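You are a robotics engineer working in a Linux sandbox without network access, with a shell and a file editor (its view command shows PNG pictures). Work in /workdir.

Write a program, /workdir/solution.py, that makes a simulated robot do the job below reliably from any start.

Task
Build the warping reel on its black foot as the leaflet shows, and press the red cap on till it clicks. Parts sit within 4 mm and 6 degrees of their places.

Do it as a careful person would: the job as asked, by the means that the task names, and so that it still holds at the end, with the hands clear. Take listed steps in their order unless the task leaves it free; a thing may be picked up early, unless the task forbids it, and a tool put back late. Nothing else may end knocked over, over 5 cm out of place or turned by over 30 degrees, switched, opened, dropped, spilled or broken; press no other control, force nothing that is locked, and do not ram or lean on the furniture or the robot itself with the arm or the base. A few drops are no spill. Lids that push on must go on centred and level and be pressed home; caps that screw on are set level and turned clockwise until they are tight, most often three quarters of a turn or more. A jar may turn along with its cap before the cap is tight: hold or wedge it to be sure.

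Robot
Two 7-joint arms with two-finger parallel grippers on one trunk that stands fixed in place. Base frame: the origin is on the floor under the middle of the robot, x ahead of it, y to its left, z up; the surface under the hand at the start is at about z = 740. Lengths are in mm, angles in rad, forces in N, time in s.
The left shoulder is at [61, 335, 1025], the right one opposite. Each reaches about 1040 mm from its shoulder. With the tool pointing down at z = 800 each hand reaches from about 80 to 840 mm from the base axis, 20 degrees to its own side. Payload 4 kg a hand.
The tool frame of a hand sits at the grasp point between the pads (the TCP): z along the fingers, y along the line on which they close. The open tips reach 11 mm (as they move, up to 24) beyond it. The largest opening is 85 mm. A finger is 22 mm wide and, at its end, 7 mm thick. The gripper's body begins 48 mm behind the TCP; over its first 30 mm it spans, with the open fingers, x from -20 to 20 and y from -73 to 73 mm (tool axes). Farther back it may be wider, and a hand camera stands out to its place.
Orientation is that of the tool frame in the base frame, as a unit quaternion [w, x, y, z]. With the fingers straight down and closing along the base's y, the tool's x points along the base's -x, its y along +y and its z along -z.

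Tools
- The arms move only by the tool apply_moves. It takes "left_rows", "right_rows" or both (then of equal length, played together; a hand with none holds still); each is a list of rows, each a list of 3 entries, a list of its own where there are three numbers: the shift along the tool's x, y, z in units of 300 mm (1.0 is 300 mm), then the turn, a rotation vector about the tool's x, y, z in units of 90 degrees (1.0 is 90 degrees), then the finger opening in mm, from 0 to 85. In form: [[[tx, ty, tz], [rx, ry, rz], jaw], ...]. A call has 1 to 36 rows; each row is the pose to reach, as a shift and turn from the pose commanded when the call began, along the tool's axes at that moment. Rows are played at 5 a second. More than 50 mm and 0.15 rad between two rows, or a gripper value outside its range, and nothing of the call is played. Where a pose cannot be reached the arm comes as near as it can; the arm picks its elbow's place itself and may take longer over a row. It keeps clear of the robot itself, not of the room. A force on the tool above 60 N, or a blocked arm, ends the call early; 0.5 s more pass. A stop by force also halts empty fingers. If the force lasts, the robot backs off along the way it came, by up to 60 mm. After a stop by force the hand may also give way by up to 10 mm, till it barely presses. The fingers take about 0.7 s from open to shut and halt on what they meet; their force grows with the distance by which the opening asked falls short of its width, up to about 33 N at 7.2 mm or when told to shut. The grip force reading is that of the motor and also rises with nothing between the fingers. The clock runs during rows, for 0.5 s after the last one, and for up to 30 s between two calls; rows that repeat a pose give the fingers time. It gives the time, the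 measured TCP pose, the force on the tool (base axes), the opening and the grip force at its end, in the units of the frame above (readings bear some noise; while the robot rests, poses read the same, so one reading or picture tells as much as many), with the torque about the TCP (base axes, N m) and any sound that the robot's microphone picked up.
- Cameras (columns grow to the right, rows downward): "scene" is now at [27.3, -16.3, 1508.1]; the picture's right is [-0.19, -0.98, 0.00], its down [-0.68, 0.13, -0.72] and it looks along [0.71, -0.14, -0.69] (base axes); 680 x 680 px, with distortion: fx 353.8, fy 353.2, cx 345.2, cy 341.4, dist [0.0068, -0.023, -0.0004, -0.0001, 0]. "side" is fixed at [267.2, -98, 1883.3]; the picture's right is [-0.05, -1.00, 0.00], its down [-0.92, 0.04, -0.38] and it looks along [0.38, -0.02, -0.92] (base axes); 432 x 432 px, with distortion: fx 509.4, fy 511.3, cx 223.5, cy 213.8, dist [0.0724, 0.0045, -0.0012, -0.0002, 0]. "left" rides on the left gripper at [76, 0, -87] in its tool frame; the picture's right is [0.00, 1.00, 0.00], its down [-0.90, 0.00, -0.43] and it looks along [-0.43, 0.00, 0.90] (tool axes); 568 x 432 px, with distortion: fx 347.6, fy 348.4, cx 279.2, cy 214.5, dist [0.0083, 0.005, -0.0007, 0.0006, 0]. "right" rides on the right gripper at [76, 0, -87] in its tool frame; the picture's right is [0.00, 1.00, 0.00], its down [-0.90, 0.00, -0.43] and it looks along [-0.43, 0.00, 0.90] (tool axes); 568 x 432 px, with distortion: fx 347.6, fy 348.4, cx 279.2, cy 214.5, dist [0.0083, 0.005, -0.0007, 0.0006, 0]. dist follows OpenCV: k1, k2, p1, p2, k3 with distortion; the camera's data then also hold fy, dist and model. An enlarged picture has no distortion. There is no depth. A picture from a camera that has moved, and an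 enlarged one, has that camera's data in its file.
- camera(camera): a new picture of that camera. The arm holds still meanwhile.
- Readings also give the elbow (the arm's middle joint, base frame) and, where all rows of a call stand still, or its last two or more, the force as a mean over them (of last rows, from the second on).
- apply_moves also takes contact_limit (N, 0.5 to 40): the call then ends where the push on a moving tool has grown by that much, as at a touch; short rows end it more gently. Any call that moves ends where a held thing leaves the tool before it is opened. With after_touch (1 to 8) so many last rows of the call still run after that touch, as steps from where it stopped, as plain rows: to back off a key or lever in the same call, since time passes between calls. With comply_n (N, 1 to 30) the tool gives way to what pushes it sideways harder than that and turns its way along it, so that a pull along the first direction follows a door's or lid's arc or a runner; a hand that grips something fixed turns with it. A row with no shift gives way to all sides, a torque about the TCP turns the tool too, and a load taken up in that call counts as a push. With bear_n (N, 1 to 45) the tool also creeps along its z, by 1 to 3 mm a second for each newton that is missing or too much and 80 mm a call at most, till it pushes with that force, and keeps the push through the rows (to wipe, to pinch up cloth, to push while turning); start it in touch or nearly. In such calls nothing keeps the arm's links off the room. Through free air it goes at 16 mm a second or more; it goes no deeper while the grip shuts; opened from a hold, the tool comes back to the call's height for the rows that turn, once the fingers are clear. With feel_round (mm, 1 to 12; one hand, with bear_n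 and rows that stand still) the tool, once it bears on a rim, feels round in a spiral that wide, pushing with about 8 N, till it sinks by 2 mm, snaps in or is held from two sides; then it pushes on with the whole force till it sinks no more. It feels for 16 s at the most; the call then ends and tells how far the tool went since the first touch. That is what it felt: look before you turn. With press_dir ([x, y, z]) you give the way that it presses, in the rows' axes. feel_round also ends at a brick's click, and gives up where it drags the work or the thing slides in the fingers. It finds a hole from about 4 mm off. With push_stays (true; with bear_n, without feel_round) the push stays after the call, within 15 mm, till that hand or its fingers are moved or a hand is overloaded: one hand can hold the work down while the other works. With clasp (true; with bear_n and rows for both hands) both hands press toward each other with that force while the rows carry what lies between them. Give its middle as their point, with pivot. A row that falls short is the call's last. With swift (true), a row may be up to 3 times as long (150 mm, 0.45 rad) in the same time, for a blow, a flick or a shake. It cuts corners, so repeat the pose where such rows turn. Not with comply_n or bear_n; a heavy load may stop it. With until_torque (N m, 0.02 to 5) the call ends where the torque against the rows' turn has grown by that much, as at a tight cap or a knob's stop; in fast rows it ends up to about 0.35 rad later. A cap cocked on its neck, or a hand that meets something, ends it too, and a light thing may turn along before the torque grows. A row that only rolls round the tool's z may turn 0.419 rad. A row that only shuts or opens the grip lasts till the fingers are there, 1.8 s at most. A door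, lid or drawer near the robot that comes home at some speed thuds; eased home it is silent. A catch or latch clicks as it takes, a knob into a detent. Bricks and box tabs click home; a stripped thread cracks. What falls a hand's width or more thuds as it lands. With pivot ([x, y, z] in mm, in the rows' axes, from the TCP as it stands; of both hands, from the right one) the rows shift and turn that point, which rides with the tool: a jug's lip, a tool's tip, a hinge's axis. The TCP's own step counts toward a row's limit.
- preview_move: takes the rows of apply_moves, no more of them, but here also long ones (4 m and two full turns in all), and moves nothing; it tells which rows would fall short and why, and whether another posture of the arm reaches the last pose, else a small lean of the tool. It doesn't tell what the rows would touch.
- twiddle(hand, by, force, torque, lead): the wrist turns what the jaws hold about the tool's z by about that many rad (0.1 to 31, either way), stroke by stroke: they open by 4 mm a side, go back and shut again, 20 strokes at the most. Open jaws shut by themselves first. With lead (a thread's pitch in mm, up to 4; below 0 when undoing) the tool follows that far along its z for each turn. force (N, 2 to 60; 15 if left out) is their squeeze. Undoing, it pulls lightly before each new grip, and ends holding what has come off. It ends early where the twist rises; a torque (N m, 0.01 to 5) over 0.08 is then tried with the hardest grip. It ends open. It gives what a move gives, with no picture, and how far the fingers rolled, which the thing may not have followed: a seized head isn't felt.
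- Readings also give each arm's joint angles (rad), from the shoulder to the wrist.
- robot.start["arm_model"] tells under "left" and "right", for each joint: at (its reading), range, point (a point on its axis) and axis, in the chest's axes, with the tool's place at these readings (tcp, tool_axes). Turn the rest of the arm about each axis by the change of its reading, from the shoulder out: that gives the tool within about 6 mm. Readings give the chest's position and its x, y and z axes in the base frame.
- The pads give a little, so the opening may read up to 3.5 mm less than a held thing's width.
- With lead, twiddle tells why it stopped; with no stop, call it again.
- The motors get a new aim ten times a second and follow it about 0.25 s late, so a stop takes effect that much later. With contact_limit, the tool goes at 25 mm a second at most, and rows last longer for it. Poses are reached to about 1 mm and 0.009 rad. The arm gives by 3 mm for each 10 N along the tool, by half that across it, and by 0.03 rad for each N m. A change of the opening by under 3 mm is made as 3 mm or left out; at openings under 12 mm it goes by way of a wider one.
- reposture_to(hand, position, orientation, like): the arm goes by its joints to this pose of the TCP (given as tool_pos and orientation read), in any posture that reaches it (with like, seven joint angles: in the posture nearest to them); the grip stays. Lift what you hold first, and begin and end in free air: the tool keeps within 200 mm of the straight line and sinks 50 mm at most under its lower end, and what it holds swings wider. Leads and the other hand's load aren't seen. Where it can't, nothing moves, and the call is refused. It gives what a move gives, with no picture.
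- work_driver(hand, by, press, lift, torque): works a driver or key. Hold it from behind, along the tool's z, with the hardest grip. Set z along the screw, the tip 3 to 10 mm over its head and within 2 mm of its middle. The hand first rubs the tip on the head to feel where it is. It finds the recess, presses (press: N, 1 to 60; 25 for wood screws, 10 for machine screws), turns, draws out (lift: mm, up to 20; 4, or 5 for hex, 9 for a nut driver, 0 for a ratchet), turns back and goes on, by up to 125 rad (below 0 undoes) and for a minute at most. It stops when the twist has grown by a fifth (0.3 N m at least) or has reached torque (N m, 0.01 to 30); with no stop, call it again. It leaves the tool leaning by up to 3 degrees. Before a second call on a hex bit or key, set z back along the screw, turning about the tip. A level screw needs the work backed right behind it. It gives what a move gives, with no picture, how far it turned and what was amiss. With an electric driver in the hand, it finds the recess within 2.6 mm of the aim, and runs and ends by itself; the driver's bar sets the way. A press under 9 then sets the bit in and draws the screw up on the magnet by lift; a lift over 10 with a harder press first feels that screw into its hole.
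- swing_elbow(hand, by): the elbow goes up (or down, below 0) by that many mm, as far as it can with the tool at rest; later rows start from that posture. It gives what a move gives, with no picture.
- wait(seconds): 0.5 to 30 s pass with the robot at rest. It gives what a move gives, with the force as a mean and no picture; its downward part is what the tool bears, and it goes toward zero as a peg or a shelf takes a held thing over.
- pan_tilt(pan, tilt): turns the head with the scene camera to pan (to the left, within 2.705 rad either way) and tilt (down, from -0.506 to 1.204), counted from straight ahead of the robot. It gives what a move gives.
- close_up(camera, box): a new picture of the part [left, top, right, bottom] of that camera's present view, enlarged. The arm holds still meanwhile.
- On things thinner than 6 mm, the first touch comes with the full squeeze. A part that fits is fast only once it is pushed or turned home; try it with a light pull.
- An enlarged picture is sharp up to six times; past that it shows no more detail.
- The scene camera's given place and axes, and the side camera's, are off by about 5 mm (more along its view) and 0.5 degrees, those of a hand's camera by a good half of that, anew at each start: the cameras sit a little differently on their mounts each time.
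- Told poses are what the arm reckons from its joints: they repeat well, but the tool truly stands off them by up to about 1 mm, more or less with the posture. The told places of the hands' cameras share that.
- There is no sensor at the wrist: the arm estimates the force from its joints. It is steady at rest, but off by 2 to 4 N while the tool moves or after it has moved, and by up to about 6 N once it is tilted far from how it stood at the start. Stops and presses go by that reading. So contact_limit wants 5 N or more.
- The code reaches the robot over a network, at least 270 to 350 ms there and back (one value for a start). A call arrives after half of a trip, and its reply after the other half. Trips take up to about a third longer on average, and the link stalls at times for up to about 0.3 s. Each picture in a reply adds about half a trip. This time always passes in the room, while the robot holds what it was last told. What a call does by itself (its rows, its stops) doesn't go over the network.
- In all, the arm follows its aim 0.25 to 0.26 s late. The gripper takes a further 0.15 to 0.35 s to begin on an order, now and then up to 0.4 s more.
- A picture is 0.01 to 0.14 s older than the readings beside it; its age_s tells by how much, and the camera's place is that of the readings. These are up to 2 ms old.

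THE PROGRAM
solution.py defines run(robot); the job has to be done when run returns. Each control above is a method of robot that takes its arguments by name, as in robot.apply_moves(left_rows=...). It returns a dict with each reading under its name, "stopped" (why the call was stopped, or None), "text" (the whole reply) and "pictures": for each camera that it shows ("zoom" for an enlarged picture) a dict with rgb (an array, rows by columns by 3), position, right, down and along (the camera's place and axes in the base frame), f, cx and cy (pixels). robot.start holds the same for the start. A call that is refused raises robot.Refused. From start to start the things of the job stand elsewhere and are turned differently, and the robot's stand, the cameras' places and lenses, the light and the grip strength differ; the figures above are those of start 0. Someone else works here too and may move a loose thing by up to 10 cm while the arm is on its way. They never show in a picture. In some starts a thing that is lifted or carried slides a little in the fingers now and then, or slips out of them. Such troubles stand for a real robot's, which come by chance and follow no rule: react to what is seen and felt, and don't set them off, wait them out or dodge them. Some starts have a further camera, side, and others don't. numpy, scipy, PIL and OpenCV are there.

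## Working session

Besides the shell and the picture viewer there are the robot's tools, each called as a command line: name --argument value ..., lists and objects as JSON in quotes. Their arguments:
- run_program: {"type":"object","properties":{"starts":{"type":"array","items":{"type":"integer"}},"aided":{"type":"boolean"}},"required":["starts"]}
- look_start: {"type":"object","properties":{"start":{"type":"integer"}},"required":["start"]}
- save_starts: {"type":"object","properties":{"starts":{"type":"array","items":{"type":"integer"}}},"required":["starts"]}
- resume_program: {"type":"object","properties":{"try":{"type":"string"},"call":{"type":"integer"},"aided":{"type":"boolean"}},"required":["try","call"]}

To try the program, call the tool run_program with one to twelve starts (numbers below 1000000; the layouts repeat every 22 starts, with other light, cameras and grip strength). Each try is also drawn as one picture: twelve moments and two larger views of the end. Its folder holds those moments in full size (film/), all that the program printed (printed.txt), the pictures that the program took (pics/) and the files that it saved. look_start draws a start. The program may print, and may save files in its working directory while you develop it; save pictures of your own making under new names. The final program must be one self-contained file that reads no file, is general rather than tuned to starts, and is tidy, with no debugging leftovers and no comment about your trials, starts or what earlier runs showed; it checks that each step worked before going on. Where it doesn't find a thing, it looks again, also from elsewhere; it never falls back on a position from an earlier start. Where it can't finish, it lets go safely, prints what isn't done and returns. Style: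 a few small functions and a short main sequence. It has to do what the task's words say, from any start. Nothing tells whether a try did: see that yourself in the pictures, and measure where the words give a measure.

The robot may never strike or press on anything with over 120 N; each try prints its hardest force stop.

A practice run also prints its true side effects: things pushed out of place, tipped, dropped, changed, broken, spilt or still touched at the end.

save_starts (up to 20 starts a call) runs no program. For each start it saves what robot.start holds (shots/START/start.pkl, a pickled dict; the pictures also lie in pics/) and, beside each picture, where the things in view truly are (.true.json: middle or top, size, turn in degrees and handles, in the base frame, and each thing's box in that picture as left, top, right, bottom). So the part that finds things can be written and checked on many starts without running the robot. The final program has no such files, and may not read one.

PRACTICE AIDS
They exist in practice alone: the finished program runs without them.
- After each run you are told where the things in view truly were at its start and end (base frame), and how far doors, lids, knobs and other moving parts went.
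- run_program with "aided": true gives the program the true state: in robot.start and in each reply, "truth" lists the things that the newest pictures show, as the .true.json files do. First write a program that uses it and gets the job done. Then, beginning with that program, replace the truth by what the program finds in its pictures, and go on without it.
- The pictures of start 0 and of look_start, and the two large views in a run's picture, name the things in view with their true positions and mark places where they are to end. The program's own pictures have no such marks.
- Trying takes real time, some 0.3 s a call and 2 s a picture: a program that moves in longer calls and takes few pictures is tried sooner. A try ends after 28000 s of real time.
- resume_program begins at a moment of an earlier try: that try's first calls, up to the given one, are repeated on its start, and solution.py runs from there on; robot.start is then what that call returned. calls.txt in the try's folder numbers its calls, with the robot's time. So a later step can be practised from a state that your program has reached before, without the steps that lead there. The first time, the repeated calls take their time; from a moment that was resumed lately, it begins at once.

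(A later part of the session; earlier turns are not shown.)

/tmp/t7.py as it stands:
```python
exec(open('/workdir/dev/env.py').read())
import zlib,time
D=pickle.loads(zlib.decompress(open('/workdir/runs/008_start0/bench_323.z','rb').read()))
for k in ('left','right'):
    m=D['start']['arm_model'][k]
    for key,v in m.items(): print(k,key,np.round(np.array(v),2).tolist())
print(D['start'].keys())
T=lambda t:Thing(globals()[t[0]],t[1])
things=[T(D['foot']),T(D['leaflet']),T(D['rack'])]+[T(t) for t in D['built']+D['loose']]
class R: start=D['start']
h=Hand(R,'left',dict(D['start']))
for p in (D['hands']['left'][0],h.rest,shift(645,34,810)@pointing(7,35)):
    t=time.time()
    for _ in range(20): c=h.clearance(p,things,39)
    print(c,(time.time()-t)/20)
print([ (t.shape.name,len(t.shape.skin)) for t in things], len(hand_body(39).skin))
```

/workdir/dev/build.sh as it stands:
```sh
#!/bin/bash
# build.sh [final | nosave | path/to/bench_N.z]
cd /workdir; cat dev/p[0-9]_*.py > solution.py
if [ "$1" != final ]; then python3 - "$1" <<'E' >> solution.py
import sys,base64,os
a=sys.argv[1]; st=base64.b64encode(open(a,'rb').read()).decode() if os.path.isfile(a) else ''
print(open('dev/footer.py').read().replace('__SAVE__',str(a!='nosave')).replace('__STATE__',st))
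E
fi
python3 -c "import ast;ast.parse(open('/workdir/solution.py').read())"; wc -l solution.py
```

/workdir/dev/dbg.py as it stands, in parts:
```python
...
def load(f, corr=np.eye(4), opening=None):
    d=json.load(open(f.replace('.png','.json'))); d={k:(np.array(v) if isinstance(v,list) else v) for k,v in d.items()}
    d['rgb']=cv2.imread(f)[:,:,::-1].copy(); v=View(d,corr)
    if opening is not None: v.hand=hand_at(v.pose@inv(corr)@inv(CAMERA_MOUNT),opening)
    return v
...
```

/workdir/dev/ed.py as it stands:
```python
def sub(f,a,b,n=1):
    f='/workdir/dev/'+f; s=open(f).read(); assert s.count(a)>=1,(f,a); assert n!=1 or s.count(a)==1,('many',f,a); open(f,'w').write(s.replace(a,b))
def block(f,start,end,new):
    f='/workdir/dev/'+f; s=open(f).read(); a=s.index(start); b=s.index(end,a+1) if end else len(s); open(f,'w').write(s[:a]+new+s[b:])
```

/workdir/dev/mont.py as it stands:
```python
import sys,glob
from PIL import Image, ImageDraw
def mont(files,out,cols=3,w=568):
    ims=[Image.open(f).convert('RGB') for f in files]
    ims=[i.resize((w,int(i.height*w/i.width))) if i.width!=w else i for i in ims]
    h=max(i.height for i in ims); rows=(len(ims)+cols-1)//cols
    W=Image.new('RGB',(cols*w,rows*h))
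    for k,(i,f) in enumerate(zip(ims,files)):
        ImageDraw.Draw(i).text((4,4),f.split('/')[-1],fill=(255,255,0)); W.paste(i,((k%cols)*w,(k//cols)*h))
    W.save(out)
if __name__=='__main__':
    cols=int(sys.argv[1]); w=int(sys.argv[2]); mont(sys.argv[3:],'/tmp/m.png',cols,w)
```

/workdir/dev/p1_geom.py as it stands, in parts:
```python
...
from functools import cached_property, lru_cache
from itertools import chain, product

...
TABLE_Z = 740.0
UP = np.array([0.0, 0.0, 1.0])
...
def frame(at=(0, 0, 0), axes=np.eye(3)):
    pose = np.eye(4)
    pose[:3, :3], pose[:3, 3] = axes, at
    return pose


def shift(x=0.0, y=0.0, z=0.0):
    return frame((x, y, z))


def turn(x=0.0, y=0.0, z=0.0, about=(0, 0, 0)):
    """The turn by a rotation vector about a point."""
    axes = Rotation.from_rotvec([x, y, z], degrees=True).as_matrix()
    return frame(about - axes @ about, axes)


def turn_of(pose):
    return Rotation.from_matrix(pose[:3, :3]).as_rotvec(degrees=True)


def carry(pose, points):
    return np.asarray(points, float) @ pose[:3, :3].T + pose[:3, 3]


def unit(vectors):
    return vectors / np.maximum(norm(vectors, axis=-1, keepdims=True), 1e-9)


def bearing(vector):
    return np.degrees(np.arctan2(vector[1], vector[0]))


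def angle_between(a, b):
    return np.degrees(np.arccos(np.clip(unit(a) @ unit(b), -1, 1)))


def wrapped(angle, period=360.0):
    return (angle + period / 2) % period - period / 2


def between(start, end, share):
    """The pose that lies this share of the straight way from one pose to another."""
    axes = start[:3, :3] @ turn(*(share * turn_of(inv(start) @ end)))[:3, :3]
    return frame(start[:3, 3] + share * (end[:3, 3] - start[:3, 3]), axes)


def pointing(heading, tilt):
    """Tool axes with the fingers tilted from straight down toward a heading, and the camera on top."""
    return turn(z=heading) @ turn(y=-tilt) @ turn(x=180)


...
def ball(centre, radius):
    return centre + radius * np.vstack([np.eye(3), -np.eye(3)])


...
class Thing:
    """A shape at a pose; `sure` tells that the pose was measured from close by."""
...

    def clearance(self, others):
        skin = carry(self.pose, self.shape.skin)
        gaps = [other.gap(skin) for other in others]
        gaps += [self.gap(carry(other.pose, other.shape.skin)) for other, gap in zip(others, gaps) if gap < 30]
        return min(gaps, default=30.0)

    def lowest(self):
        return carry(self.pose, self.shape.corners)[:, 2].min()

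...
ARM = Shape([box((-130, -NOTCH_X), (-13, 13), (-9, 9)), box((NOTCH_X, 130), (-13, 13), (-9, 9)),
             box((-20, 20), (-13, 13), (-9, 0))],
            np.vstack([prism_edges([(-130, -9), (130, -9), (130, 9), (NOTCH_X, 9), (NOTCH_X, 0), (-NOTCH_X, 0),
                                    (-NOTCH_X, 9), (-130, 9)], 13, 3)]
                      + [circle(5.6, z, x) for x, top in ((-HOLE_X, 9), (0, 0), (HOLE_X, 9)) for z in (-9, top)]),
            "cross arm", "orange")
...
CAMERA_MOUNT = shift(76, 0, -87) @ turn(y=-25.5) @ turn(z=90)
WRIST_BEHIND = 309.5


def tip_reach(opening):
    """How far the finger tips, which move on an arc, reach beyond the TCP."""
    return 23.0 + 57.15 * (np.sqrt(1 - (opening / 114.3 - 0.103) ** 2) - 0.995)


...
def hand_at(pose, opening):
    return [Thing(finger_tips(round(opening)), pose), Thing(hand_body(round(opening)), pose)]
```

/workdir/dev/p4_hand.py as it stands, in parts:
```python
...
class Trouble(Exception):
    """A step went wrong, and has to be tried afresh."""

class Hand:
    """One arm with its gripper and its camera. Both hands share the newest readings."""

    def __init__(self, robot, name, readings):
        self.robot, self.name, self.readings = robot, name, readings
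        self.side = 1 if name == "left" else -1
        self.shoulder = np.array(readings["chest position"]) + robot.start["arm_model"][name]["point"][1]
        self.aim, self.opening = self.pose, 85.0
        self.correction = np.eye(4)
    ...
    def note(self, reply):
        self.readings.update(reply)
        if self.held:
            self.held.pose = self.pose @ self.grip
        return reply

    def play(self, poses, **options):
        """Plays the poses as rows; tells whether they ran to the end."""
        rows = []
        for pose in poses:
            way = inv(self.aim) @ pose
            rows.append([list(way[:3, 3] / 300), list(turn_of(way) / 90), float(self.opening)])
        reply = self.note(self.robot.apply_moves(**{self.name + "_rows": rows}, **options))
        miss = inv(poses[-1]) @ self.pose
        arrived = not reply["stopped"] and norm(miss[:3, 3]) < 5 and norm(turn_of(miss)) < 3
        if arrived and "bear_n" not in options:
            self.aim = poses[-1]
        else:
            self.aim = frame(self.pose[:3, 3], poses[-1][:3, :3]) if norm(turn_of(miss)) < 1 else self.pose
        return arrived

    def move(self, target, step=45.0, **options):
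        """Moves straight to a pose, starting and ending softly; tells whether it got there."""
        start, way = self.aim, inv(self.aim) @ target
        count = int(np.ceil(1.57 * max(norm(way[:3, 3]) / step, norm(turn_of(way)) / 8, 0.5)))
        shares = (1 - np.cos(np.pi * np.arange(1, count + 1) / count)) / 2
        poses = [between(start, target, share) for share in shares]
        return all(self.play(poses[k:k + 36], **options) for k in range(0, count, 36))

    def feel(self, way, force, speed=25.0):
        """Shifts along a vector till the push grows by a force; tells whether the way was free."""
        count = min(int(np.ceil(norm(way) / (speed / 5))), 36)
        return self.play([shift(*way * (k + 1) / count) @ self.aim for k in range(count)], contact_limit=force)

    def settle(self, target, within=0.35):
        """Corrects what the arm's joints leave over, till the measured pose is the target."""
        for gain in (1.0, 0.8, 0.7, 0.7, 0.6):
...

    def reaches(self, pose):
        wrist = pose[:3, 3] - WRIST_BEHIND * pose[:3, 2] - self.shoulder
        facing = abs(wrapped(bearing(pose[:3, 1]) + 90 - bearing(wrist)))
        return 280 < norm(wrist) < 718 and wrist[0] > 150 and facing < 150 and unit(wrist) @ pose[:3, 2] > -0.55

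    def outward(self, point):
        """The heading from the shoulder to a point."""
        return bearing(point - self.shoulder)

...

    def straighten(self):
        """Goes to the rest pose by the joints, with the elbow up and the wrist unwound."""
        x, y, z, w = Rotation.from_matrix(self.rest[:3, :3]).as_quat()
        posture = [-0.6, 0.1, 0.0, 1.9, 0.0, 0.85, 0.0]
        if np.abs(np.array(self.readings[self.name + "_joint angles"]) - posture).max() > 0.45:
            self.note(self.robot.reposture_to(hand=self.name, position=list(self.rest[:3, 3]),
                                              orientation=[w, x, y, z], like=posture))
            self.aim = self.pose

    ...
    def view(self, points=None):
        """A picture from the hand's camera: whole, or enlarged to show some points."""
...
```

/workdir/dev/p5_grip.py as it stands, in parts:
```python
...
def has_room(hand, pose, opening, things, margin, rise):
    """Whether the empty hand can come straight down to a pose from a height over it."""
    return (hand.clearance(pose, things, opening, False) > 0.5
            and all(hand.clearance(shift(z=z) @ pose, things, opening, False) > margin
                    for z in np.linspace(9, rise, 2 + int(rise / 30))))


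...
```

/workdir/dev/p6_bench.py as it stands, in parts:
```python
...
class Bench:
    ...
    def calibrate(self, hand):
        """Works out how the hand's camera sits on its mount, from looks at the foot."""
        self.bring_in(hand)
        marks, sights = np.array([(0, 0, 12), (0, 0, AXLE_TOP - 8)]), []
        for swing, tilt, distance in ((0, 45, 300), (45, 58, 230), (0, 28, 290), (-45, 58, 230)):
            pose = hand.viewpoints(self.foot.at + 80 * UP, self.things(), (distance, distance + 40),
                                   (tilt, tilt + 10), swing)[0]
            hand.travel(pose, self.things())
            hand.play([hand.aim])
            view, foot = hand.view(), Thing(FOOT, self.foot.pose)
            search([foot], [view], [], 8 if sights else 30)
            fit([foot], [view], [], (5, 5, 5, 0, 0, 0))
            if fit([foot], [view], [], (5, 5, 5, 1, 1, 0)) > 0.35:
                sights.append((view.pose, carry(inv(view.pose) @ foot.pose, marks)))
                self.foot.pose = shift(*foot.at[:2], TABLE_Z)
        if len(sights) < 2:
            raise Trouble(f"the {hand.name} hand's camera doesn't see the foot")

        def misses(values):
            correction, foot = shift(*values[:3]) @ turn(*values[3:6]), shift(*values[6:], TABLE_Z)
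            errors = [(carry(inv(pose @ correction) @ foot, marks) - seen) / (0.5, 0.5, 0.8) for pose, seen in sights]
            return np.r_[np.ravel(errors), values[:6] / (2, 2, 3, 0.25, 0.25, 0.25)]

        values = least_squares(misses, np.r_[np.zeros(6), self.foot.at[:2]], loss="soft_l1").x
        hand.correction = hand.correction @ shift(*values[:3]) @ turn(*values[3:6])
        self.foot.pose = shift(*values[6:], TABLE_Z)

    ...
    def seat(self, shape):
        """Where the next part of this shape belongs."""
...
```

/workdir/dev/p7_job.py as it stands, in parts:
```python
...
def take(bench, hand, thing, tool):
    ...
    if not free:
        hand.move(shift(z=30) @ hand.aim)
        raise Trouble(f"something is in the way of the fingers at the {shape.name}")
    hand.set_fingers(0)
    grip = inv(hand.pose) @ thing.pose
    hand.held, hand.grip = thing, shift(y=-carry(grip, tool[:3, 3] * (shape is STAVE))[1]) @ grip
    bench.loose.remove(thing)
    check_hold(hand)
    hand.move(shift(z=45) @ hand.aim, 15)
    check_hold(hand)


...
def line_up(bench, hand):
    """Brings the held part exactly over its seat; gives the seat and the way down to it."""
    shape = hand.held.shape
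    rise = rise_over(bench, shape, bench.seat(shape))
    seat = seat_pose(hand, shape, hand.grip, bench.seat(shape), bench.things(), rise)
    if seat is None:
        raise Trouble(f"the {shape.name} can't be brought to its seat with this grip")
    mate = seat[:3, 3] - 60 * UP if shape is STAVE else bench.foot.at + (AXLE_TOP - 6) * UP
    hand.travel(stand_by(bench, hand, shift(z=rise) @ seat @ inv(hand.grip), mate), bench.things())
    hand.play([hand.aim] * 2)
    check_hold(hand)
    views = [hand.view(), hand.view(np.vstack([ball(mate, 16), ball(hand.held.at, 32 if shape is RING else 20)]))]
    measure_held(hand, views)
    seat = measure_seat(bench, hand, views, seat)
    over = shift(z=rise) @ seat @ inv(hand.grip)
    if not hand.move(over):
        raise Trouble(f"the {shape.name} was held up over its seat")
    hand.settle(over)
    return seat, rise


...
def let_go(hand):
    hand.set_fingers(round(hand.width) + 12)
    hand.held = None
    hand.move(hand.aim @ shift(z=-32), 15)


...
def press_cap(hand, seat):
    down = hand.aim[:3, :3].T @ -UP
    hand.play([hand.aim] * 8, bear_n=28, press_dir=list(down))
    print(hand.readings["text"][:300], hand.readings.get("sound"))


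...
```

View /tmp/m.png

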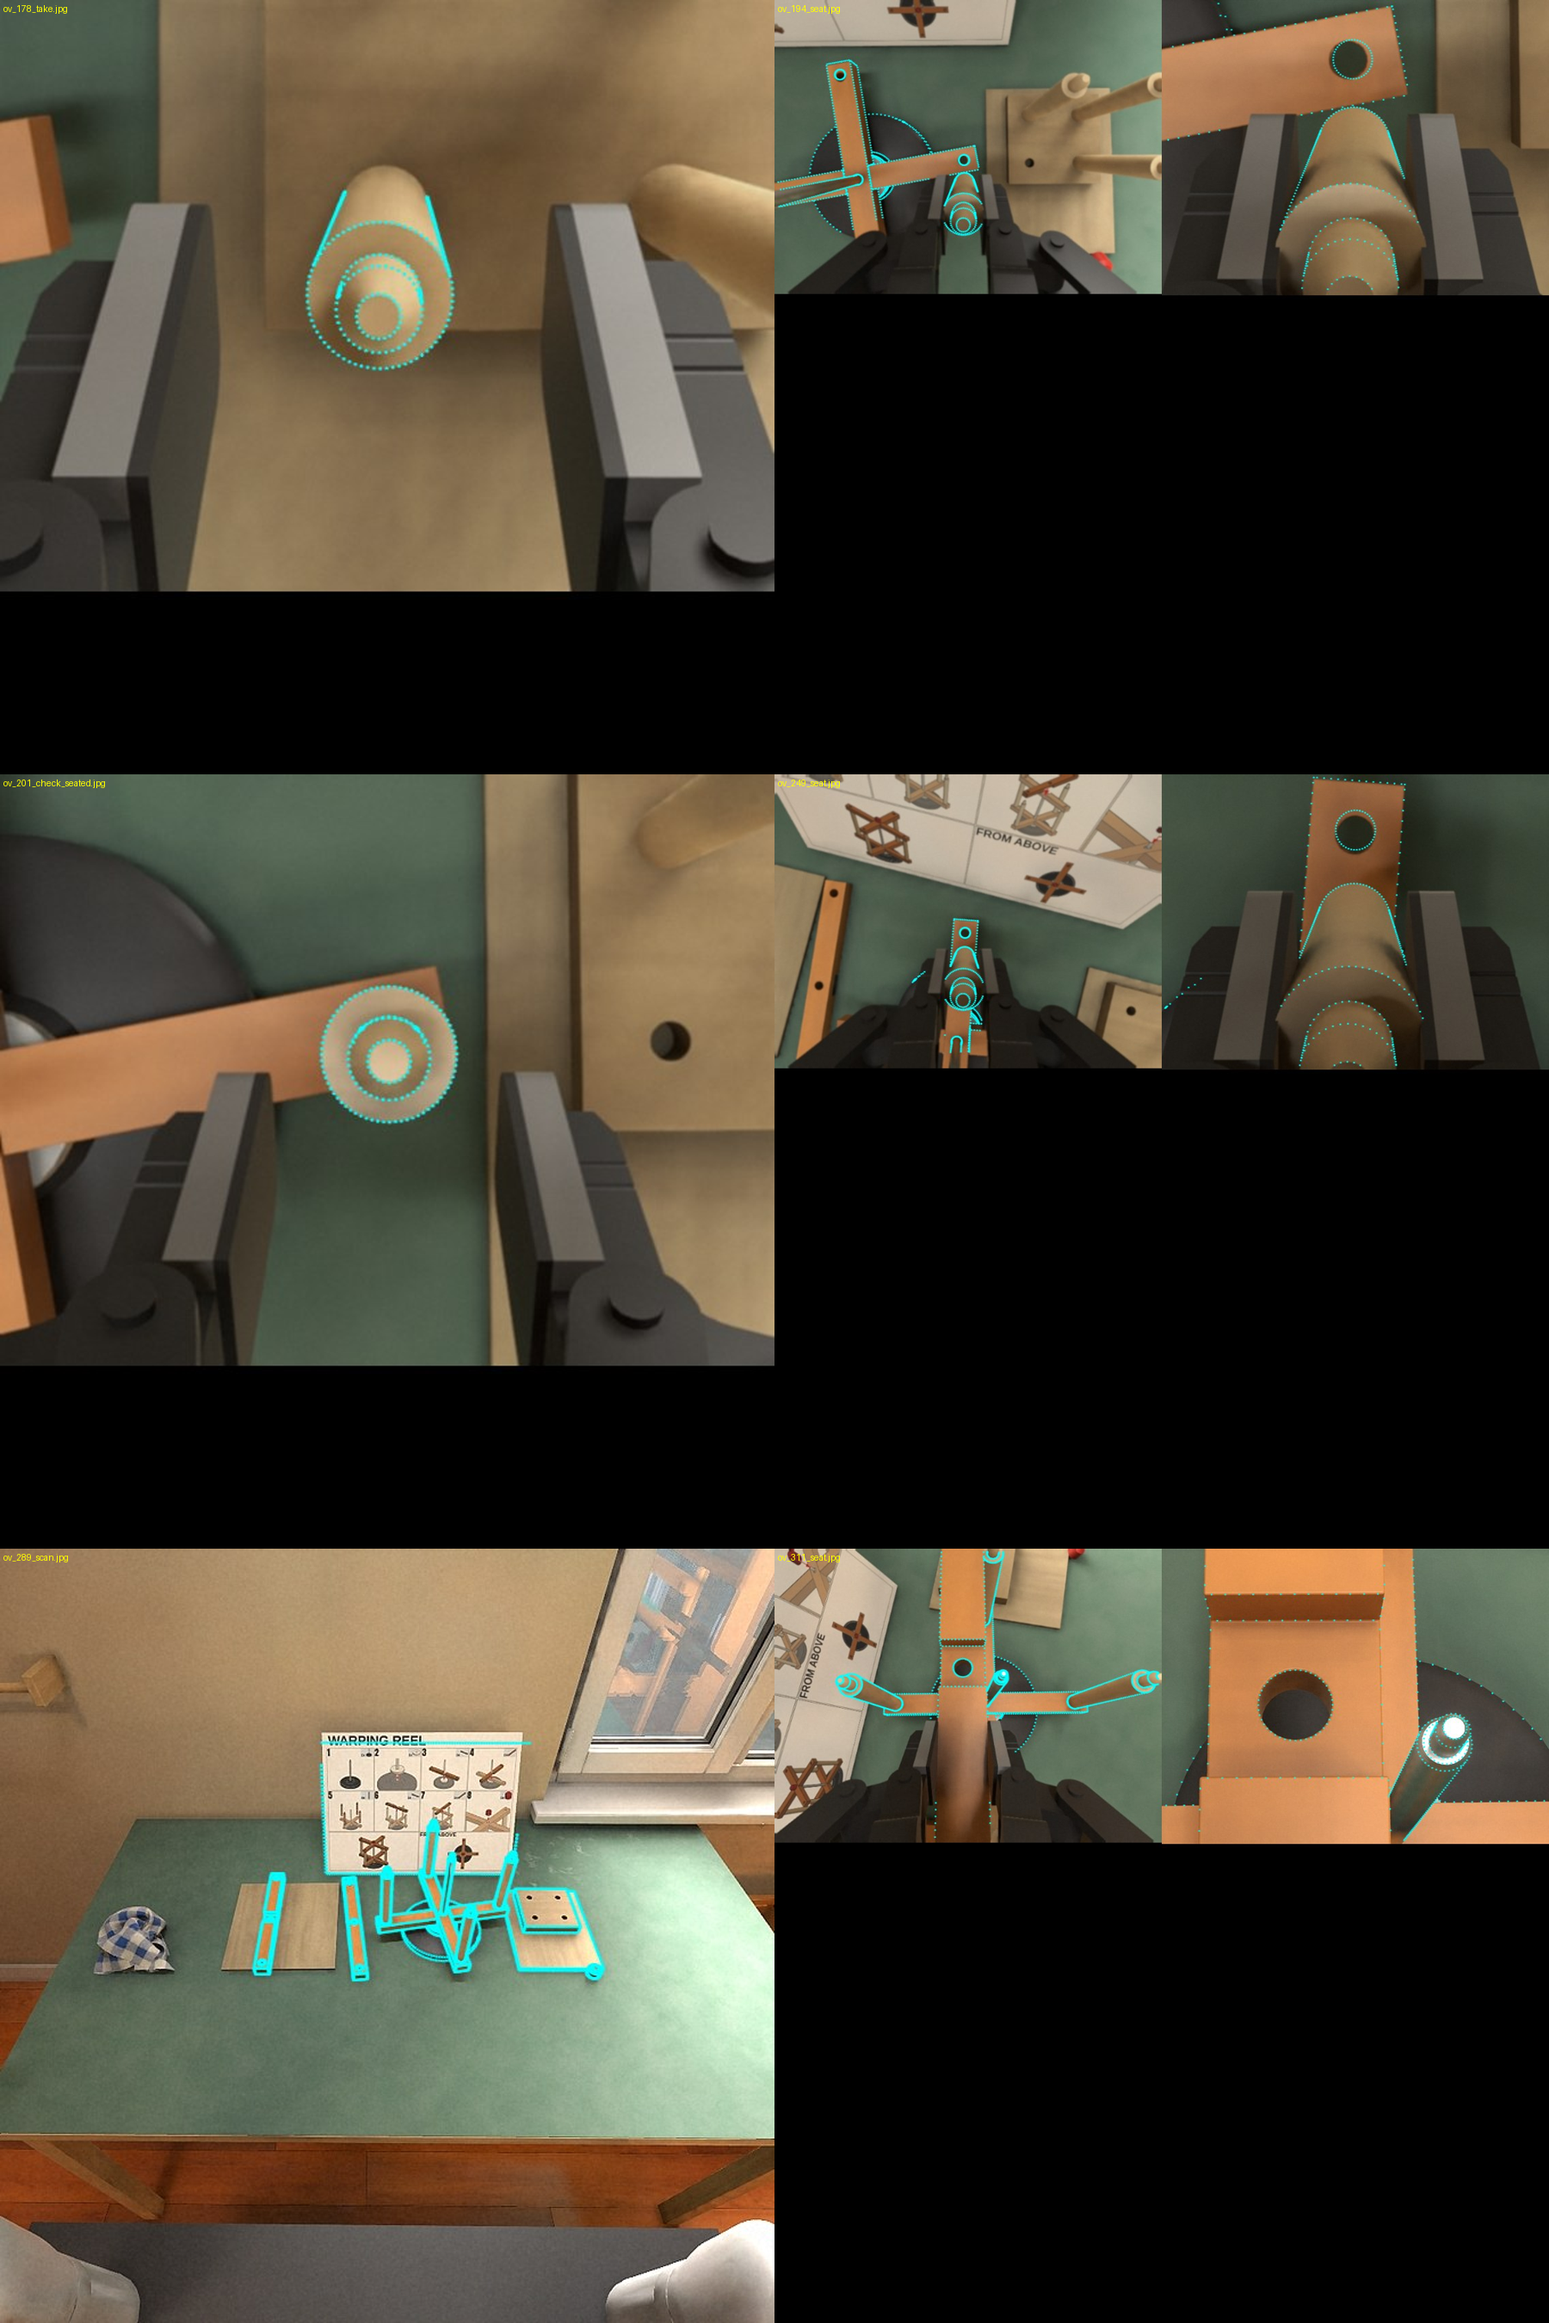

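```bash
cd /workdir/dev && python3 - <<'EOF'
exec(open('/workdir/dev/ed.py').read())
sub('p1_geom.py','from itertools import chain, product','from itertools import chain, islice, product')
sub('p1_geom.py','''def pointing(''','''def span(start, end):
    """How far apart two poses are, with each degree of turn counted as 3 mm."""
    way = inv(start) @ end
    return norm(way[:3, 3]) + 3 * norm(turn_of(way))


def heading_of(tool):
    """The side of the tool that the camera is on."""
    return bearing(tool[:3, 1]) + 90


def pointing(''')
sub('p1_geom.py','WRIST_BEHIND = 309.5','UPPER_ARM, FOREARM, WRIST_BEHIND = 420.8, 314.3, 309.5')
block('p4_hand.py','    def play(','    def feel(','''    def play(self, poses, **options):
        """Plays the poses as rows; tells whether they ran to the end."""
        rows = []
        for pose in poses:
            way = inv(self.aim) @ pose
            rows.append([list(way[:3, 3] / 300), list(turn_of(way) / 90), float(self.opening)])
        reply = self.note(self.robot.apply_moves(**{self.name + "_rows": rows}, **options))
        miss = inv(poses[-1]) @ self.pose
        arrived = not reply["stopped"] and norm(miss[:3, 3]) < 5 and norm(turn_of(miss)) < 3
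        if arrived and "bear_n" not in options:
            self.aim = poses[-1]
        else:
            self.aim = frame(self.pose[:3, 3], poses[-1][:3, :3]) if norm(turn_of(miss)) < 1 else self.pose
        if self.held and (self.width < width_across(self.held, self.pose) - 5 or "left the" in str(reply["stopped"])):
            part, self.held = self.held, None
            raise Slipped(f"the {part.shape.name} slipped out of the fingers")
        return arrived

    def move(self, *targets, step=45.0, pause=0):
        """Moves straight from pose to pose, starting and ending softly; tells whether it got there."""
        poses = []
        for start, end in zip((self.aim, *targets), targets):
            way = inv(start) @ end
            count = int(np.ceil(1.57 * max(norm(way[:3, 3]) / step, norm(turn_of(way)) / 8) - 0.01))
            poses += [between(start, end, (1 - np.cos(np.pi * (k + 1) / count)) / 2) for k in range(count)]
            poses += [end] * (count > 0 and end is not targets[-1])
        poses += [targets[-1]] * pause
        return all(self.play(poses[k:k + 36]) for k in range(0, len(poses), 36))

''')
sub('p4_hand.py','''class Hand:''','''class Slipped(Trouble):
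    """A part has left the fingers."""


def width_across(thing, tool):
    return np.ptp(carry(thing.pose, thing.shape.corners) @ tool[:3, 1]) if thing.shape is not ARM else \\
        np.abs(tool[:3, 1] @ thing.pose[:3, 1:3]) @ (26, 18)


class Hand:''')
block('p4_hand.py','    def reaches(','    def outward(','''    def facing(self, pose):
        """How far the tool is rolled from having its camera away from the shoulder."""
        return wrapped(heading_of(pose) - self.outward(pose[:3, 3] - WRIST_BEHIND * pose[:3, 2]))

    def reaches(self, pose, spare=17.0):
        """Whether the arm, with its elbow up, gets to a pose with some reach to spare."""
        wrist = pose[:3, 3] - WRIST_BEHIND * pose[:3, 2] - self.shoulder
        length = norm(wrist)
        if not 260 + spare < length < UPPER_ARM + FOREARM - spare or wrist[0] < 140:
            return False
        along = (length ** 2 + FOREARM ** 2 - UPPER_ARM ** 2) / (2 * length)
        forearm = along * unit(wrist) - np.sqrt(FOREARM ** 2 - along ** 2) * unit(UP - wrist * wrist[2] / length ** 2)
        return angle_between(forearm, pose[:3, 2]) < 120 - spare / 2 and abs(self.facing(pose)) < 160 - spare

''')
block('p4_hand.py','    def clearance(','    def straighten(','''    def solids(self, pose, opening=None):
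        """The hand at a pose with what it holds, or empty with a given opening."""
        if opening is not None:
            return hand_at(pose, opening)
        if self.held:
            return [*hand_at(pose, self.width), Thing(self.held.shape, pose @ self.grip)]
        return hand_at(pose, self.opening)

    def clearance(self, pose, things, opening=None):
        """The least distance of the hand at a pose, and of what it holds, from the things and the table."""
        return min(min(solid.clearance(things), solid.lowest() - TABLE_Z) for solid in self.solids(pose, opening))

    def at_height(self, pose, height):
        """The pose with its lowest point this high over the table, drawn in as far as the arm's reach requires."""
        rise = TABLE_Z + height - min(solid.lowest() for solid in self.solids(pose))
        pose = shift(z=rise if self.held else max(rise, 0)) @ pose
        inward = unit((self.shoulder - pose[:3, 3] + WRIST_BEHIND * pose[:3, 2]) * (1, 1, 0))
        drawn = (frame(inward * way) @ pose for way in range(0, 200, 10))
        return next((near for near in drawn if self.reaches(near)), pose)

    def route(self, target, things):
        """A way to the target that keeps clear of the things: high with an empty hand, and low with a load."""
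        start = self.aim
        ends = [(pose, self.clearance(pose, things)) for pose in (start, target)]

        def free(*poses):
            for a, b in zip(poses, poses[1:]):
                count = int(np.ceil(span(a, b) / 14))
                for k in sorted(range(1, count + 1), key=lambda k: -(k & -k)):
                    pose = between(a, b, k / count)
                    margin = min(16, *(gap - 1.5 + 0.04 * span(end, pose) for end, gap in ends))
                    if not (self.reaches(pose, 6) or span(start, pose) < 60) or self.clearance(pose, things) < margin:
                        return False
            return True

        def exits(pose, height):
            steps = [-way * pose[:3, 2] for way in (0, 50, 110)]
            steps += [carry(turn(z=heading_of(pose) + swing), (way, 0, 0))
                      for way in (50, 100, 160) for swing in (180, 135, -135, 90, -90, 0)]
            ways = ([pose, frame(step) @ pose, self.at_height(frame(step) @ pose, height)] for step in steps)
            return (way for way in ways if free(*way))

        if span(start, target) < 260 and free(start, target):
            return [target]
        for height in (55, 90, 130, 175, 220, 270) if self.held else (225, 270, 180, 130):
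            for leave in islice(exits(start, height), 2):
                for arrive in exits(target, height):
                    a, b = leave[-1], arrive[-1]
                    middle = (a[:3, 3] + b[:3, 3]) / 2
                    neutral = [frame(middle) @ pointing(self.outward(middle), 25)]
                    via = neutral if abs(self.facing(a) - self.facing(b)) > 160 else []
                    if free(a, *via, b):
                        return leave[1:] + via + arrive[::-1]
        raise Trouble(f"there is no free way for the {self.name} hand")

    def travel(self, target, things, pause=0):
        if not self.move(*self.route(target, things), step=32 if self.held else 48, pause=pause):
            raise Trouble(f"the {self.name} hand was held up on its way")

''')
s=open('p7_job.py').read()
s=s.replace("hand.move(shift(z=45) @ hand.aim, 15)","hand.move(shift(z=45) @ hand.aim, step=15)").replace("hand.move(hand.aim @ shift(z=-32), 15)","hand.move(hand.aim @ shift(z=-32), step=15)").replace("@ hand.aim, 15)","@ hand.aim, step=15)")
s=s.replace("mate), bench.things())\n    hand.play([hand.aim] * 2)\n","mate), bench.things(), 2)\n")
s=s.replace('''    hand.play([hand.aim] * 8, bear_n=28, press_dir=list(down))
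    print(hand.readings["text"][:300], hand.readings.get("sound"))''','''    for force in (12, 20, 28):
        hand.play([hand.aim] * 6, bear_n=force, press_dir=list(down))
        print(hand.readings["text"][:600], hand.readings.get("sound"), hand.held.at - seat[:3, 3])
        hand.view(ball(seat[:3, 3], 30))
    hand.feel(4 * UP, 8, 5)
    print(hand.readings["text"][:600], hand.readings.get("sound"), hand.held.at - seat[:3, 3])''')
open('p7_job.py','w').write(s)
sub('p5_grip.py','opening, False)','opening)',0)
sub('p6_bench.py','            hand.travel(pose, self.things())\n            hand.play([hand.aim])\n','            hand.travel(pose, self.things(), 1)\n')
EOF
sed -i 's/    for key,v in m.items.*/    pass/' /tmp/t7.py; cat >> /tmp/t7.py <<'EOF'
h.aim=D['hands']['left'][0]; h.opening=39
t=time.time(); r=h.route(shift(645,34,810)@pointing(7,35),things); print(time.time()-t)
for p in r: print(p[:3,3],heading_of(p))
EOF
python3 /tmp/t7.py; cd ..; grep wait runs/008_start0/calls.txt; dev/build.sh runs/008_start0/bench_323.z
```

```text
dict_keys(['stopped', 'text', 'time', 'left_tool_pos', 'left_orientation', 'left_ft_force', 'left_moment', 'left_gripper_width', 'left_grasp_force', 'left_joint angles', 'left_elbow', 'right_tool_pos', 'right_orientation', 'right_ft_force', 'right_moment', 'right_gripper_width', 'right_grasp_force', 'right_joint angles', 'right_elbow', 'chest position', 'chest axes', 'head pan, tilt', 'arm_model', 'left_mean force', 'right_mean force', 'pictures'])
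8.02108693793707 0.003418862819671631
30.0 0.001822662353515625
14.0831309878391 0.0035173177719116213
[('foot', 1157), ('', 636), ('rack', 448), ('bearing ring', 206), ('cross arm', 336), ('cross arm', 336), ('stave', 392), ('stave', 392), ('stave', 392), ('stave', 392), ('cross arm', 336), ('cross arm', 336), ('cap', 119)] 2149
0.11588072776794434
[681.93 -64.36 964.67] -79.41628666519782
[681.93 -64.36 988.97] -79.41628666519782
[616.53  30.5  989.04] 7.0
[616.53  30.5  850.96] 7.0
[645.  34. 810.] 7.0
45 97.8 s wait
84 161.9 s wait
127 239.7 s wait
172 317.0 s wait
202 369.4 s wait
233 417.0 s wait
258 457.1 s wait
285 499.2 s wait
323 565.9 s wait
1460 solution.py
```

resume_program --try "008_start0" --call 323 --aided true

```text
start 0: the program ran to its end; ended at 607 s after 15 calls; force stops 0; side effects: none; picture: runs/009_start0/film.png
truly, at the start (base frame, mm): reel foot middle [694.0, -137.0, 841.0], turned -45.0 degrees; cross arm middle [712.0, 102.0, 755.0], turned 1.0 degrees; cross arm middle [711.0, 158.0, 755.0], turned 1.0 degrees; cross arm middle [710.0, 214.0, 755.0], turned 1.0 degrees; cross arm middle [709.0, 270.0, 755.0], turned 1.0 degrees; reel stave middle [710.0, -330.0, 824.0], turned -90.0 degrees; reel stave middle [710.0, -390.0, 824.0], turned -90.0 degrees; reel stave middle [768.0, -330.0, 824.0], turned -90.0 degrees; reel stave middle [768.0, -390.0, 824.0], turned -90.0 degrees; white bearing ring middle [624.0, -357.0, 750.0], turned 104.0 degrees; red end cap middle [585.0, -419.0, 752.0], turned -33.0 degrees; arm board middle [710.0, 186.0, 743.0], turned -89.0 degrees
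truly, at the end (base frame, mm): reel foot middle [694.0, -137.0, 841.0], turned -45.0 degrees; cross arm middle [694.0, -137.0, 783.0], turned -79.0 degrees; cross arm middle [707.0, 160.0, 755.0], turned -1.0 degrees; cross arm middle [695.0, -137.0, 921.0], turned -79.0 degrees; cross arm middle [693.0, -104.0, 795.0], turned 6.0 degrees; reel stave middle [716.0, -250.0, 852.0], turned -89.0 degrees; reel stave middle [673.0, -25.0, 852.0], turned -74.0 degrees; reel stave middle [813.0, -199.0, 749.0], turned 3.0 degrees; reel stave middle [582.0, -158.0, 816.0], turned -75.0 degrees; white bearing ring middle [694.0, -137.0, 770.0], turned 119.0 degrees; red end cap middle [585.0, -419.0, 752.0], turned -33.0 degrees; blue towel middle [640.0, 467.0, 766.0], its own corners [[584.0, 380.0, 749.0], [617.0, 435.0, 741.0], [675.0, 550.0, 741.0], [580.0, 430.0, 754.0]], 16% lying open
[569s #323] TAKE cross arm [698.6, 39.8, 749.2] yaw 6.6 lean [-0.4, -0.8] DOWN at [645.7, 33.9, 767.6] head 7 tilt 35
[575s #325]    fit take cross arm [697.9, 45.2, 749.2] yaw 7.8 lean [-0.3, -0.8] DOWN 0.11
[575s #325] took left 38.0 at [645.1, 33.9, 809.4] head 7 tilt 35 [0.855, 0.859, 0.34, 1.613, 0.572, 0.297, -1.325]
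the cross arm is not where it was
[583s #329] scan 2 ['cross arm']
[583s #329]       cross arm [709.8, 157.1, 754.0] yaw 1.0 lean [-0.3, 0.9] DOWN True 0.87
[583s #329]       cross arm [676.9, -114.8, 757.8] yaw 13.6 lean [0.3, -0.4] DOWN True 0.37
[583s #329] TAKE cross arm [709.8, 157.1, 754.0] yaw 1.0 lean [-0.3, 0.9] DOWN at [656.5, 155.9, 772.2] head 1 tilt 35
[588s #331]    fit take cross arm [710.8, 157.4, 753.7] yaw 1.0 lean [-0.3, 0.9] DOWN 0.91
[596s #336]    stopped: stopped in row 5 (left hand): the held thing left the tool; the commanded pose is now the measured one
[598s #336] took left 0.0 at [657.1, 156.5, 817.1] head 1 tilt 35 [0.656, 0.768, 0.382, 1.826, 0.208, 0.038, -0.66]
the cross arm slipped out of the fingers
the cross arm can't be taken as it lies
the cross arm can't be taken as it lies
not done: cross arm
[606s #338] END wall 625 cpu 5
```

```bash
cd /workdir/runs/009_start0; cut -c1-420 printed.txt; python3 ../../dev/mont.py 2 760 $(ls ov_*) 
```

```text
[569s #323] TAKE cross arm [698.6, 39.8, 749.2] yaw 6.6 lean [-0.4, -0.8] DOWN at [645.7, 33.9, 767.6] head 7 tilt 35
[575s #325]    fit take cross arm [697.9, 45.2, 749.2] yaw 7.8 lean [-0.3, -0.8] DOWN 0.11
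[575s #325] took left 38.0 at [645.1, 33.9, 809.4] head 7 tilt 35 [0.855, 0.859, 0.34, 1.613, 0.572, 0.297, -1.325]
the cross arm is not where it was
[583s #329] scan 2 ['cross arm']
[583s #329]       cross arm [709.8, 157.1, 754.0] yaw 1.0 lean [-0.3, 0.9] DOWN True 0.87
[583s #329]       cross arm [676.9, -114.8, 757.8] yaw 13.6 lean [0.3, -0.4] DOWN True 0.37
[583s #329] TAKE cross arm [709.8, 157.1, 754.0] yaw 1.0 lean [-0.3, 0.9] DOWN at [656.5, 155.9, 772.2] head 1 tilt 35
[588s #331]    fit take cross arm [710.8, 157.4, 753.7] yaw 1.0 lean [-0.3, 0.9] DOWN 0.91
[596s #336]    stopped: stopped in row 5 (left hand): the held thing left the tool; the commanded pose is now the measured one
[598s #336] took left 0.0 at [657.1, 156.5, 817.1] head 1 tilt 35 [0.656, 0.768, 0.382, 1.826, 0.208, 0.038, -0.66]
the cross arm slipped out of the fingers
the cross arm can't be taken as it lies
the cross arm can't be taken as it lies
not done: cross arm
[606s #338] END wall 625 cpu 5
```

```bash
cd /workdir; dev/build.sh runs/007_start0/bench_45.z; echo "ORDER=(CAP,)" >> solution.py
```

```text
1460 solution.py
```

resume_program --try "007_start0" --call 45 --aided true

```text
start 0: the program ran to its end; ended at 156 s after 35 calls; force stops 0; side effects: none; picture: runs/010_start0/film.png
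truly, at the start (base frame, mm): reel foot middle [694.0, -137.0, 841.0], turned -45.0 degrees; cross arm middle [712.0, 102.0, 755.0], turned 1.0 degrees; cross arm middle [711.0, 158.0, 755.0], turned 1.0 degrees; cross arm middle [710.0, 214.0, 755.0], turned 1.0 degrees; cross arm middle [709.0, 270.0, 755.0], turned 1.0 degrees; reel stave middle [710.0, -330.0, 824.0], turned -90.0 degrees; reel stave middle [710.0, -390.0, 824.0], turned -90.0 degrees; reel stave middle [768.0, -330.0, 824.0], turned -90.0 degrees; reel stave middle [768.0, -390.0, 824.0], turned -90.0 degrees; white bearing ring middle [624.0, -357.0, 750.0], turned 104.0 degrees; red end cap middle [585.0, -419.0, 752.0], turned -33.0 degrees; arm board middle [710.0, 186.0, 743.0], turned -89.0 degrees
truly, at the end (base frame, mm): reel foot middle [694.0, -137.0, 841.0], turned -45.0 degrees; cross arm middle [712.0, 102.0, 755.0], turned 1.0 degrees; cross arm middle [711.0, 158.0, 755.0], turned 1.0 degrees; cross arm middle [710.0, 214.0, 755.0], turned 1.0 degrees; cross arm middle [709.0, 270.0, 755.0], turned 1.0 degrees; reel stave middle [710.0, -330.0, 824.0], turned -90.0 degrees; reel stave middle [710.0, -390.0, 824.0], turned -90.0 degrees; reel stave middle [768.0, -330.0, 824.0], turned -90.0 degrees; reel stave middle [768.0, -390.0, 824.0], turned -90.0 degrees; white bearing ring middle [624.0, -357.0, 750.0], turned 104.0 degrees; red end cap middle [694.0, -137.0, 941.0], turned -16.0 degrees; blue towel middle [640.0, 467.0, 766.0], its own corners [[584.0, 380.0, 749.0], [617.0, 435.0, 741.0], [675.0, 550.0, 741.0], [580.0, 430.0, 754.0]], 16% lying open

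left_grasp_force: 0.0
left_joint angles: [-0.749, 0.096, -0.15, 1.848, -0.003, 0.939, 0.082]
left_elbow: [84.9, 361.1, 1444.1]
right_tool_pos: [686.1, -139.4, 959.7]
right_orientation: [-0.026, 0.977, 0.123, 0.173]
right_ft_force: [-1.9, -1.8, 11.3]
right_mean force: [-2.1, -1.41, 9.78]
right_moment: [0.01, 0.18, 0.07]
right_gripper_width: 21.5
right_grasp_force: 32.6
right_ None [-0.17279164  0.03033704 -0.67316714]
time: 139.0
left_tool_pos: [399.3, 559.8, 1030.0]
left_orientation: [-0.034, 0.958, 0.256, 0.125]
left_ft_force: [0.6, 1.4, 0.6]
left_mean force: [0.77, 1.38, 0.37]
left_moment: [-0.2, 0.03, 0.1]
left_gripper_width: 85.3
left_grasp_force: 0.0
left_joint angles: [-0.749, 0.096, -0.15, 1.848, -0.003, 0.939, 0.082]
left_elbow: [84.9, 361.1, 1444.1]
right_tool_pos: [686.1, -139.4, 959.5]
right_orientation: [-0.027, 0.976, 0.124, 0.177]
right_ft_force: [-5.5, -3.4, 19.7]
right_mean force: [-4.76, -3.14, 17.98]
right_moment: [0.1, 0.15, 0.07]
right_gripper_width: 21.5
right_grasp_force: 33.0
right_j None [-0.01616168  0.09956125 -0.81437805]
time: 141.5
left_tool_pos: [399.1, 559.8, 1030.1]
left_orientation: [-0.034, 0.958, 0.256, 0.125]
left_ft_force: [0.6, 1.2, 0.4]
left_mean force: [0.78, 1.4, 0.38]
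left_moment: [-0.16, 0.05, 0.09]
left_gripper_width: 85.3
left_grasp_force: 0.0
left_joint angles: [-0.749, 0.096, -0.15, 1.848, -0.003, 0.939, 0.082]
left_elbow: [84.9, 361.1, 1444.1]
right_tool_pos: [686.2, -139.2, 958.6]
right_orientation: [-0.028, 0.975, 0.122, 0.182]
right_ft_force: [-7.7, -3.7, 27.4]
right_mean force: [-7.77, -3.83, 25.71]
right_moment: [0.03, 0.21, 0.06]
right_gripper_width: 21.5
right_grasp_force: 32.6
right None [ 0.29030801  0.35550754 -1.63866214]
time: 143.6
left_tool_pos: [399.2, 559.8, 1030.0]
left_orientation: [-0.034, 0.958, 0.256, 0.125]
left_ft_force: [0.6, 1.3, 0.3]
left_moment: [-0.16, 0.04, 0.07]
left_gripper_width: 85.3
left_grasp_force: 0.1
left_joint angles: [-0.749, 0.096, -0.15, 1.848, -0.003, 0.939, 0.082]
left_elbow: [84.9, 361.1, 1444.1]
right_tool_pos: [686.4, -139.2, 958.6]
right_orientation: [-0.028, 0.975, 0.123, 0.18]
right_ft_force: [-6.5, -2.4, 23.5]
right_moment: [0.05, 0.16, 0.07]
right_gripper_width: 21.5
right_grasp_force: 32.7
right_joint angles: [0.08, 0.681, -0.398, 1.293, 0.36, 0.862, -0.286]
right_elbow None [ 0.40739804  0.35237215 -1.66707478]
[148s #77]    fit check_seated cap [692.6, -137.1, 940.1] yaw -165.0 lean [-0.5, 0.3] 0.82
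[150s #78] SAVED 1 built
[156s #80] END wall 172 cpu 3
```

```bash
cd /workdir/runs/010_start0; cut -c1-420 printed.txt; ls . pics
```

```text
[103s #49] scan 2 ['cap']
[103s #49]       cap [583.3, -418.0, 750.6] yaw -179.8 lean [-18.9, -0.5] True 0.81
[103s #49] TAKE cap [583.3, -418.0, 750.6] yaw -179.8 lean [-18.9, -0.5] at [571.2, -418.2, 766.4] head 0 tilt 39
[106s #51]    fit take cap [583.5, -417.8, 750.9] yaw -179.7 lean [-18.8, -0.2] 0.82
[115s #56] took right 21.5 at [571.0, -418.0, 811.3] head 0 tilt 39 [-0.143, 0.654, 0.176, 2.253, 0.571, -0.497, -0.353]
[122s #59] held cap [670.3, -142.2, 963.3] yaw -164.9 lean [-0.9, 0.8] moved [-0.5  0.3 -0.9] [-0.9 -0.8  0.1] 0.73
[122s #59]    fit follow_reel foot [692.7, -137.2, 740.0] yaw -0.0 lean [0.0, 0.0] 0.74
[122s #59]    fit measure_seat x [692.8, -137.1, 740.0] yaw -0.0 lean [0.0, -0.0] 0.75
[122s #59] seat [ 692.8 -137.1  940. ] at [663.8, -144.3, 983.7] head 15 tilt 20 [0.086, 0.613, -0.391, 1.316, 0.332, 0.922, -0.267]
[131s #65] over: off [-0.1 -0.2 18.9]
[135s #67] lowered: left 0.4 off [-0.3  0.1  0.4] [-0.6, 0.4, 4.0]
[135s #68]    SOUND snap
time: 136.6
left_tool_pos: [399.5, 559.8, 1029.9]
left_orientation: [-0.035, 0.958, 0.256, 0.125]
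left_ft_force: [0.7, 1.4, 0.4]
left_mean force: [0.71, 1.35, 0.36]
left_moment: [-0.19, 0.04, 0.08]
left_gripper_width: 85.3
left_grasp_force: 0.0
left_joint angles: [-0.749, 0.096, -0.15, 1.848, -0.003, 0.939, 0.082]
left_elbow: [84.9, 361.1, 1444.1]
right_tool_pos: [686.1, -139.4, 959.7]
right_orientation: [-0.026, 0.977, 0.123, 0.173]
right_ft_force: [-1.9, -1.8, 11.3]
right_mean force: [-2.1, -1.41, 9.78]
right_moment: [0.01, 0.18, 0.07]
right_gripper_width: 21.5
right_grasp_force: 32.6
right_ None [-0.17279164  0.03033704 -0.67316714]
time: 139.0
left_tool_pos: [399.3, 559.8, 1030.0]
left_orientation: [-0.034, 0.958, 0.256, 0.125]
left_ft_force: [0.6, 1.4, 0.6]
left_mean force: [0.77, 1.38, 0.37]
left_moment: [-0.2, 0.03, 0.1]
left_gripper_width: 85.3
left_grasp_force: 0.0
left_joint angles: [-0.749, 0.096, -0.15, 1.848, -0.003, 0.939, 0.082]
left_elbow: [84.9, 361.1, 1444.1]
right_tool_pos: [686.1, -139.4, 959.5]
right_orientation: [-0.027, 0.976, 0.124, 0.177]
right_ft_force: [-5.5, -3.4, 19.7]
right_mean force: [-4.76, -3.14, 17.98]
right_moment: [0.1, 0.15, 0.07]
right_gripper_width: 21.5
right_grasp_force: 33.0
right_j None [-0.01616168  0.09956125 -0.81437805]
time: 141.5
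left_tool_pos: [399.1, 559.8, 1030.1]
left_orientation: [-0.034, 0.958, 0.256, 0.125]
left_ft_force: [0.6, 1.2, 0.4]
left_mean force: [0.78, 1.4, 0.38]
left_moment: [-0.16, 0.05, 0.09]
left_gripper_width: 85.3
left_grasp_force: 0.0
left_joint angles: [-0.749, 0.096, -0.15, 1.848, -0.003, 0.939, 0.082]
left_elbow: [84.9, 361.1, 1444.1]
right_tool_pos: [686.2, -139.2, 958.6]
right_orientation: [-0.028, 0.975, 0.122, 0.182]
right_ft_force: [-7.7, -3.7, 27.4]
right_mean force: [-7.77, -3.83, 25.71]
right_moment: [0.03, 0.21, 0.06]
right_gripper_width: 21.5
right_grasp_force: 32.6
right None [ 0.29030801  0.35550754 -1.63866214]
time: 143.6
left_tool_pos: [399.2, 559.8, 1030.0]
left_orientation: [-0.034, 0.958, 0.256, 0.125]
left_ft_force: [0.6, 1.3, 0.3]
left_moment: [-0.16, 0.04, 0.07]
left_gripper_width: 85.3
left_grasp_force: 0.1
left_joint angles: [-0.749, 0.096, -0.15, 1.848, -0.003, 0.939, 0.082]
left_elbow: [84.9, 361.1, 1444.1]
right_tool_pos: [686.4, -139.2, 958.6]
right_orientation: [-0.028, 0.975, 0.123, 0.18]
right_ft_force: [-6.5, -2.4, 23.5]
right_moment: [0.05, 0.16, 0.07]
right_gripper_width: 21.5
right_grasp_force: 32.7
right_joint angles: [0.08, 0.681, -0.398, 1.293, 0.36, 0.862, -0.286]
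right_elbow None [ 0.40739804  0.35237215 -1.66707478]
[148s #77]    fit check_seated cap [692.6, -137.1, 940.1] yaw -165.0 lean [-0.5, 0.3] 0.82
[150s #78] SAVED 1 built
[156s #80] END wall 172 cpu 3
.:
bench_78.z
calls.txt
film
film.png
ov_049_scan.jpg
ov_051_take.jpg
ov_059_seat.jpg
ov_077_check_seated.jpg
pics
printed.txt
solution.py
st_049_scan.pkl
st_051_take.pkl
st_059_held.pkl
st_077_check_seated.pkl

pics:
061_zoom.json
061_zoom.png
063_zoom.json
063_zoom.png
066_zoom.json
066_zoom.png
075_right.json
075_right.png
076_zoom.json
076_zoom.png
088_zoom.json
088_zoom.png
090_zoom.json
090_zoom.png
092_zoom.json
092_zoom.png
097_zoom.json
097_zoom.png
```

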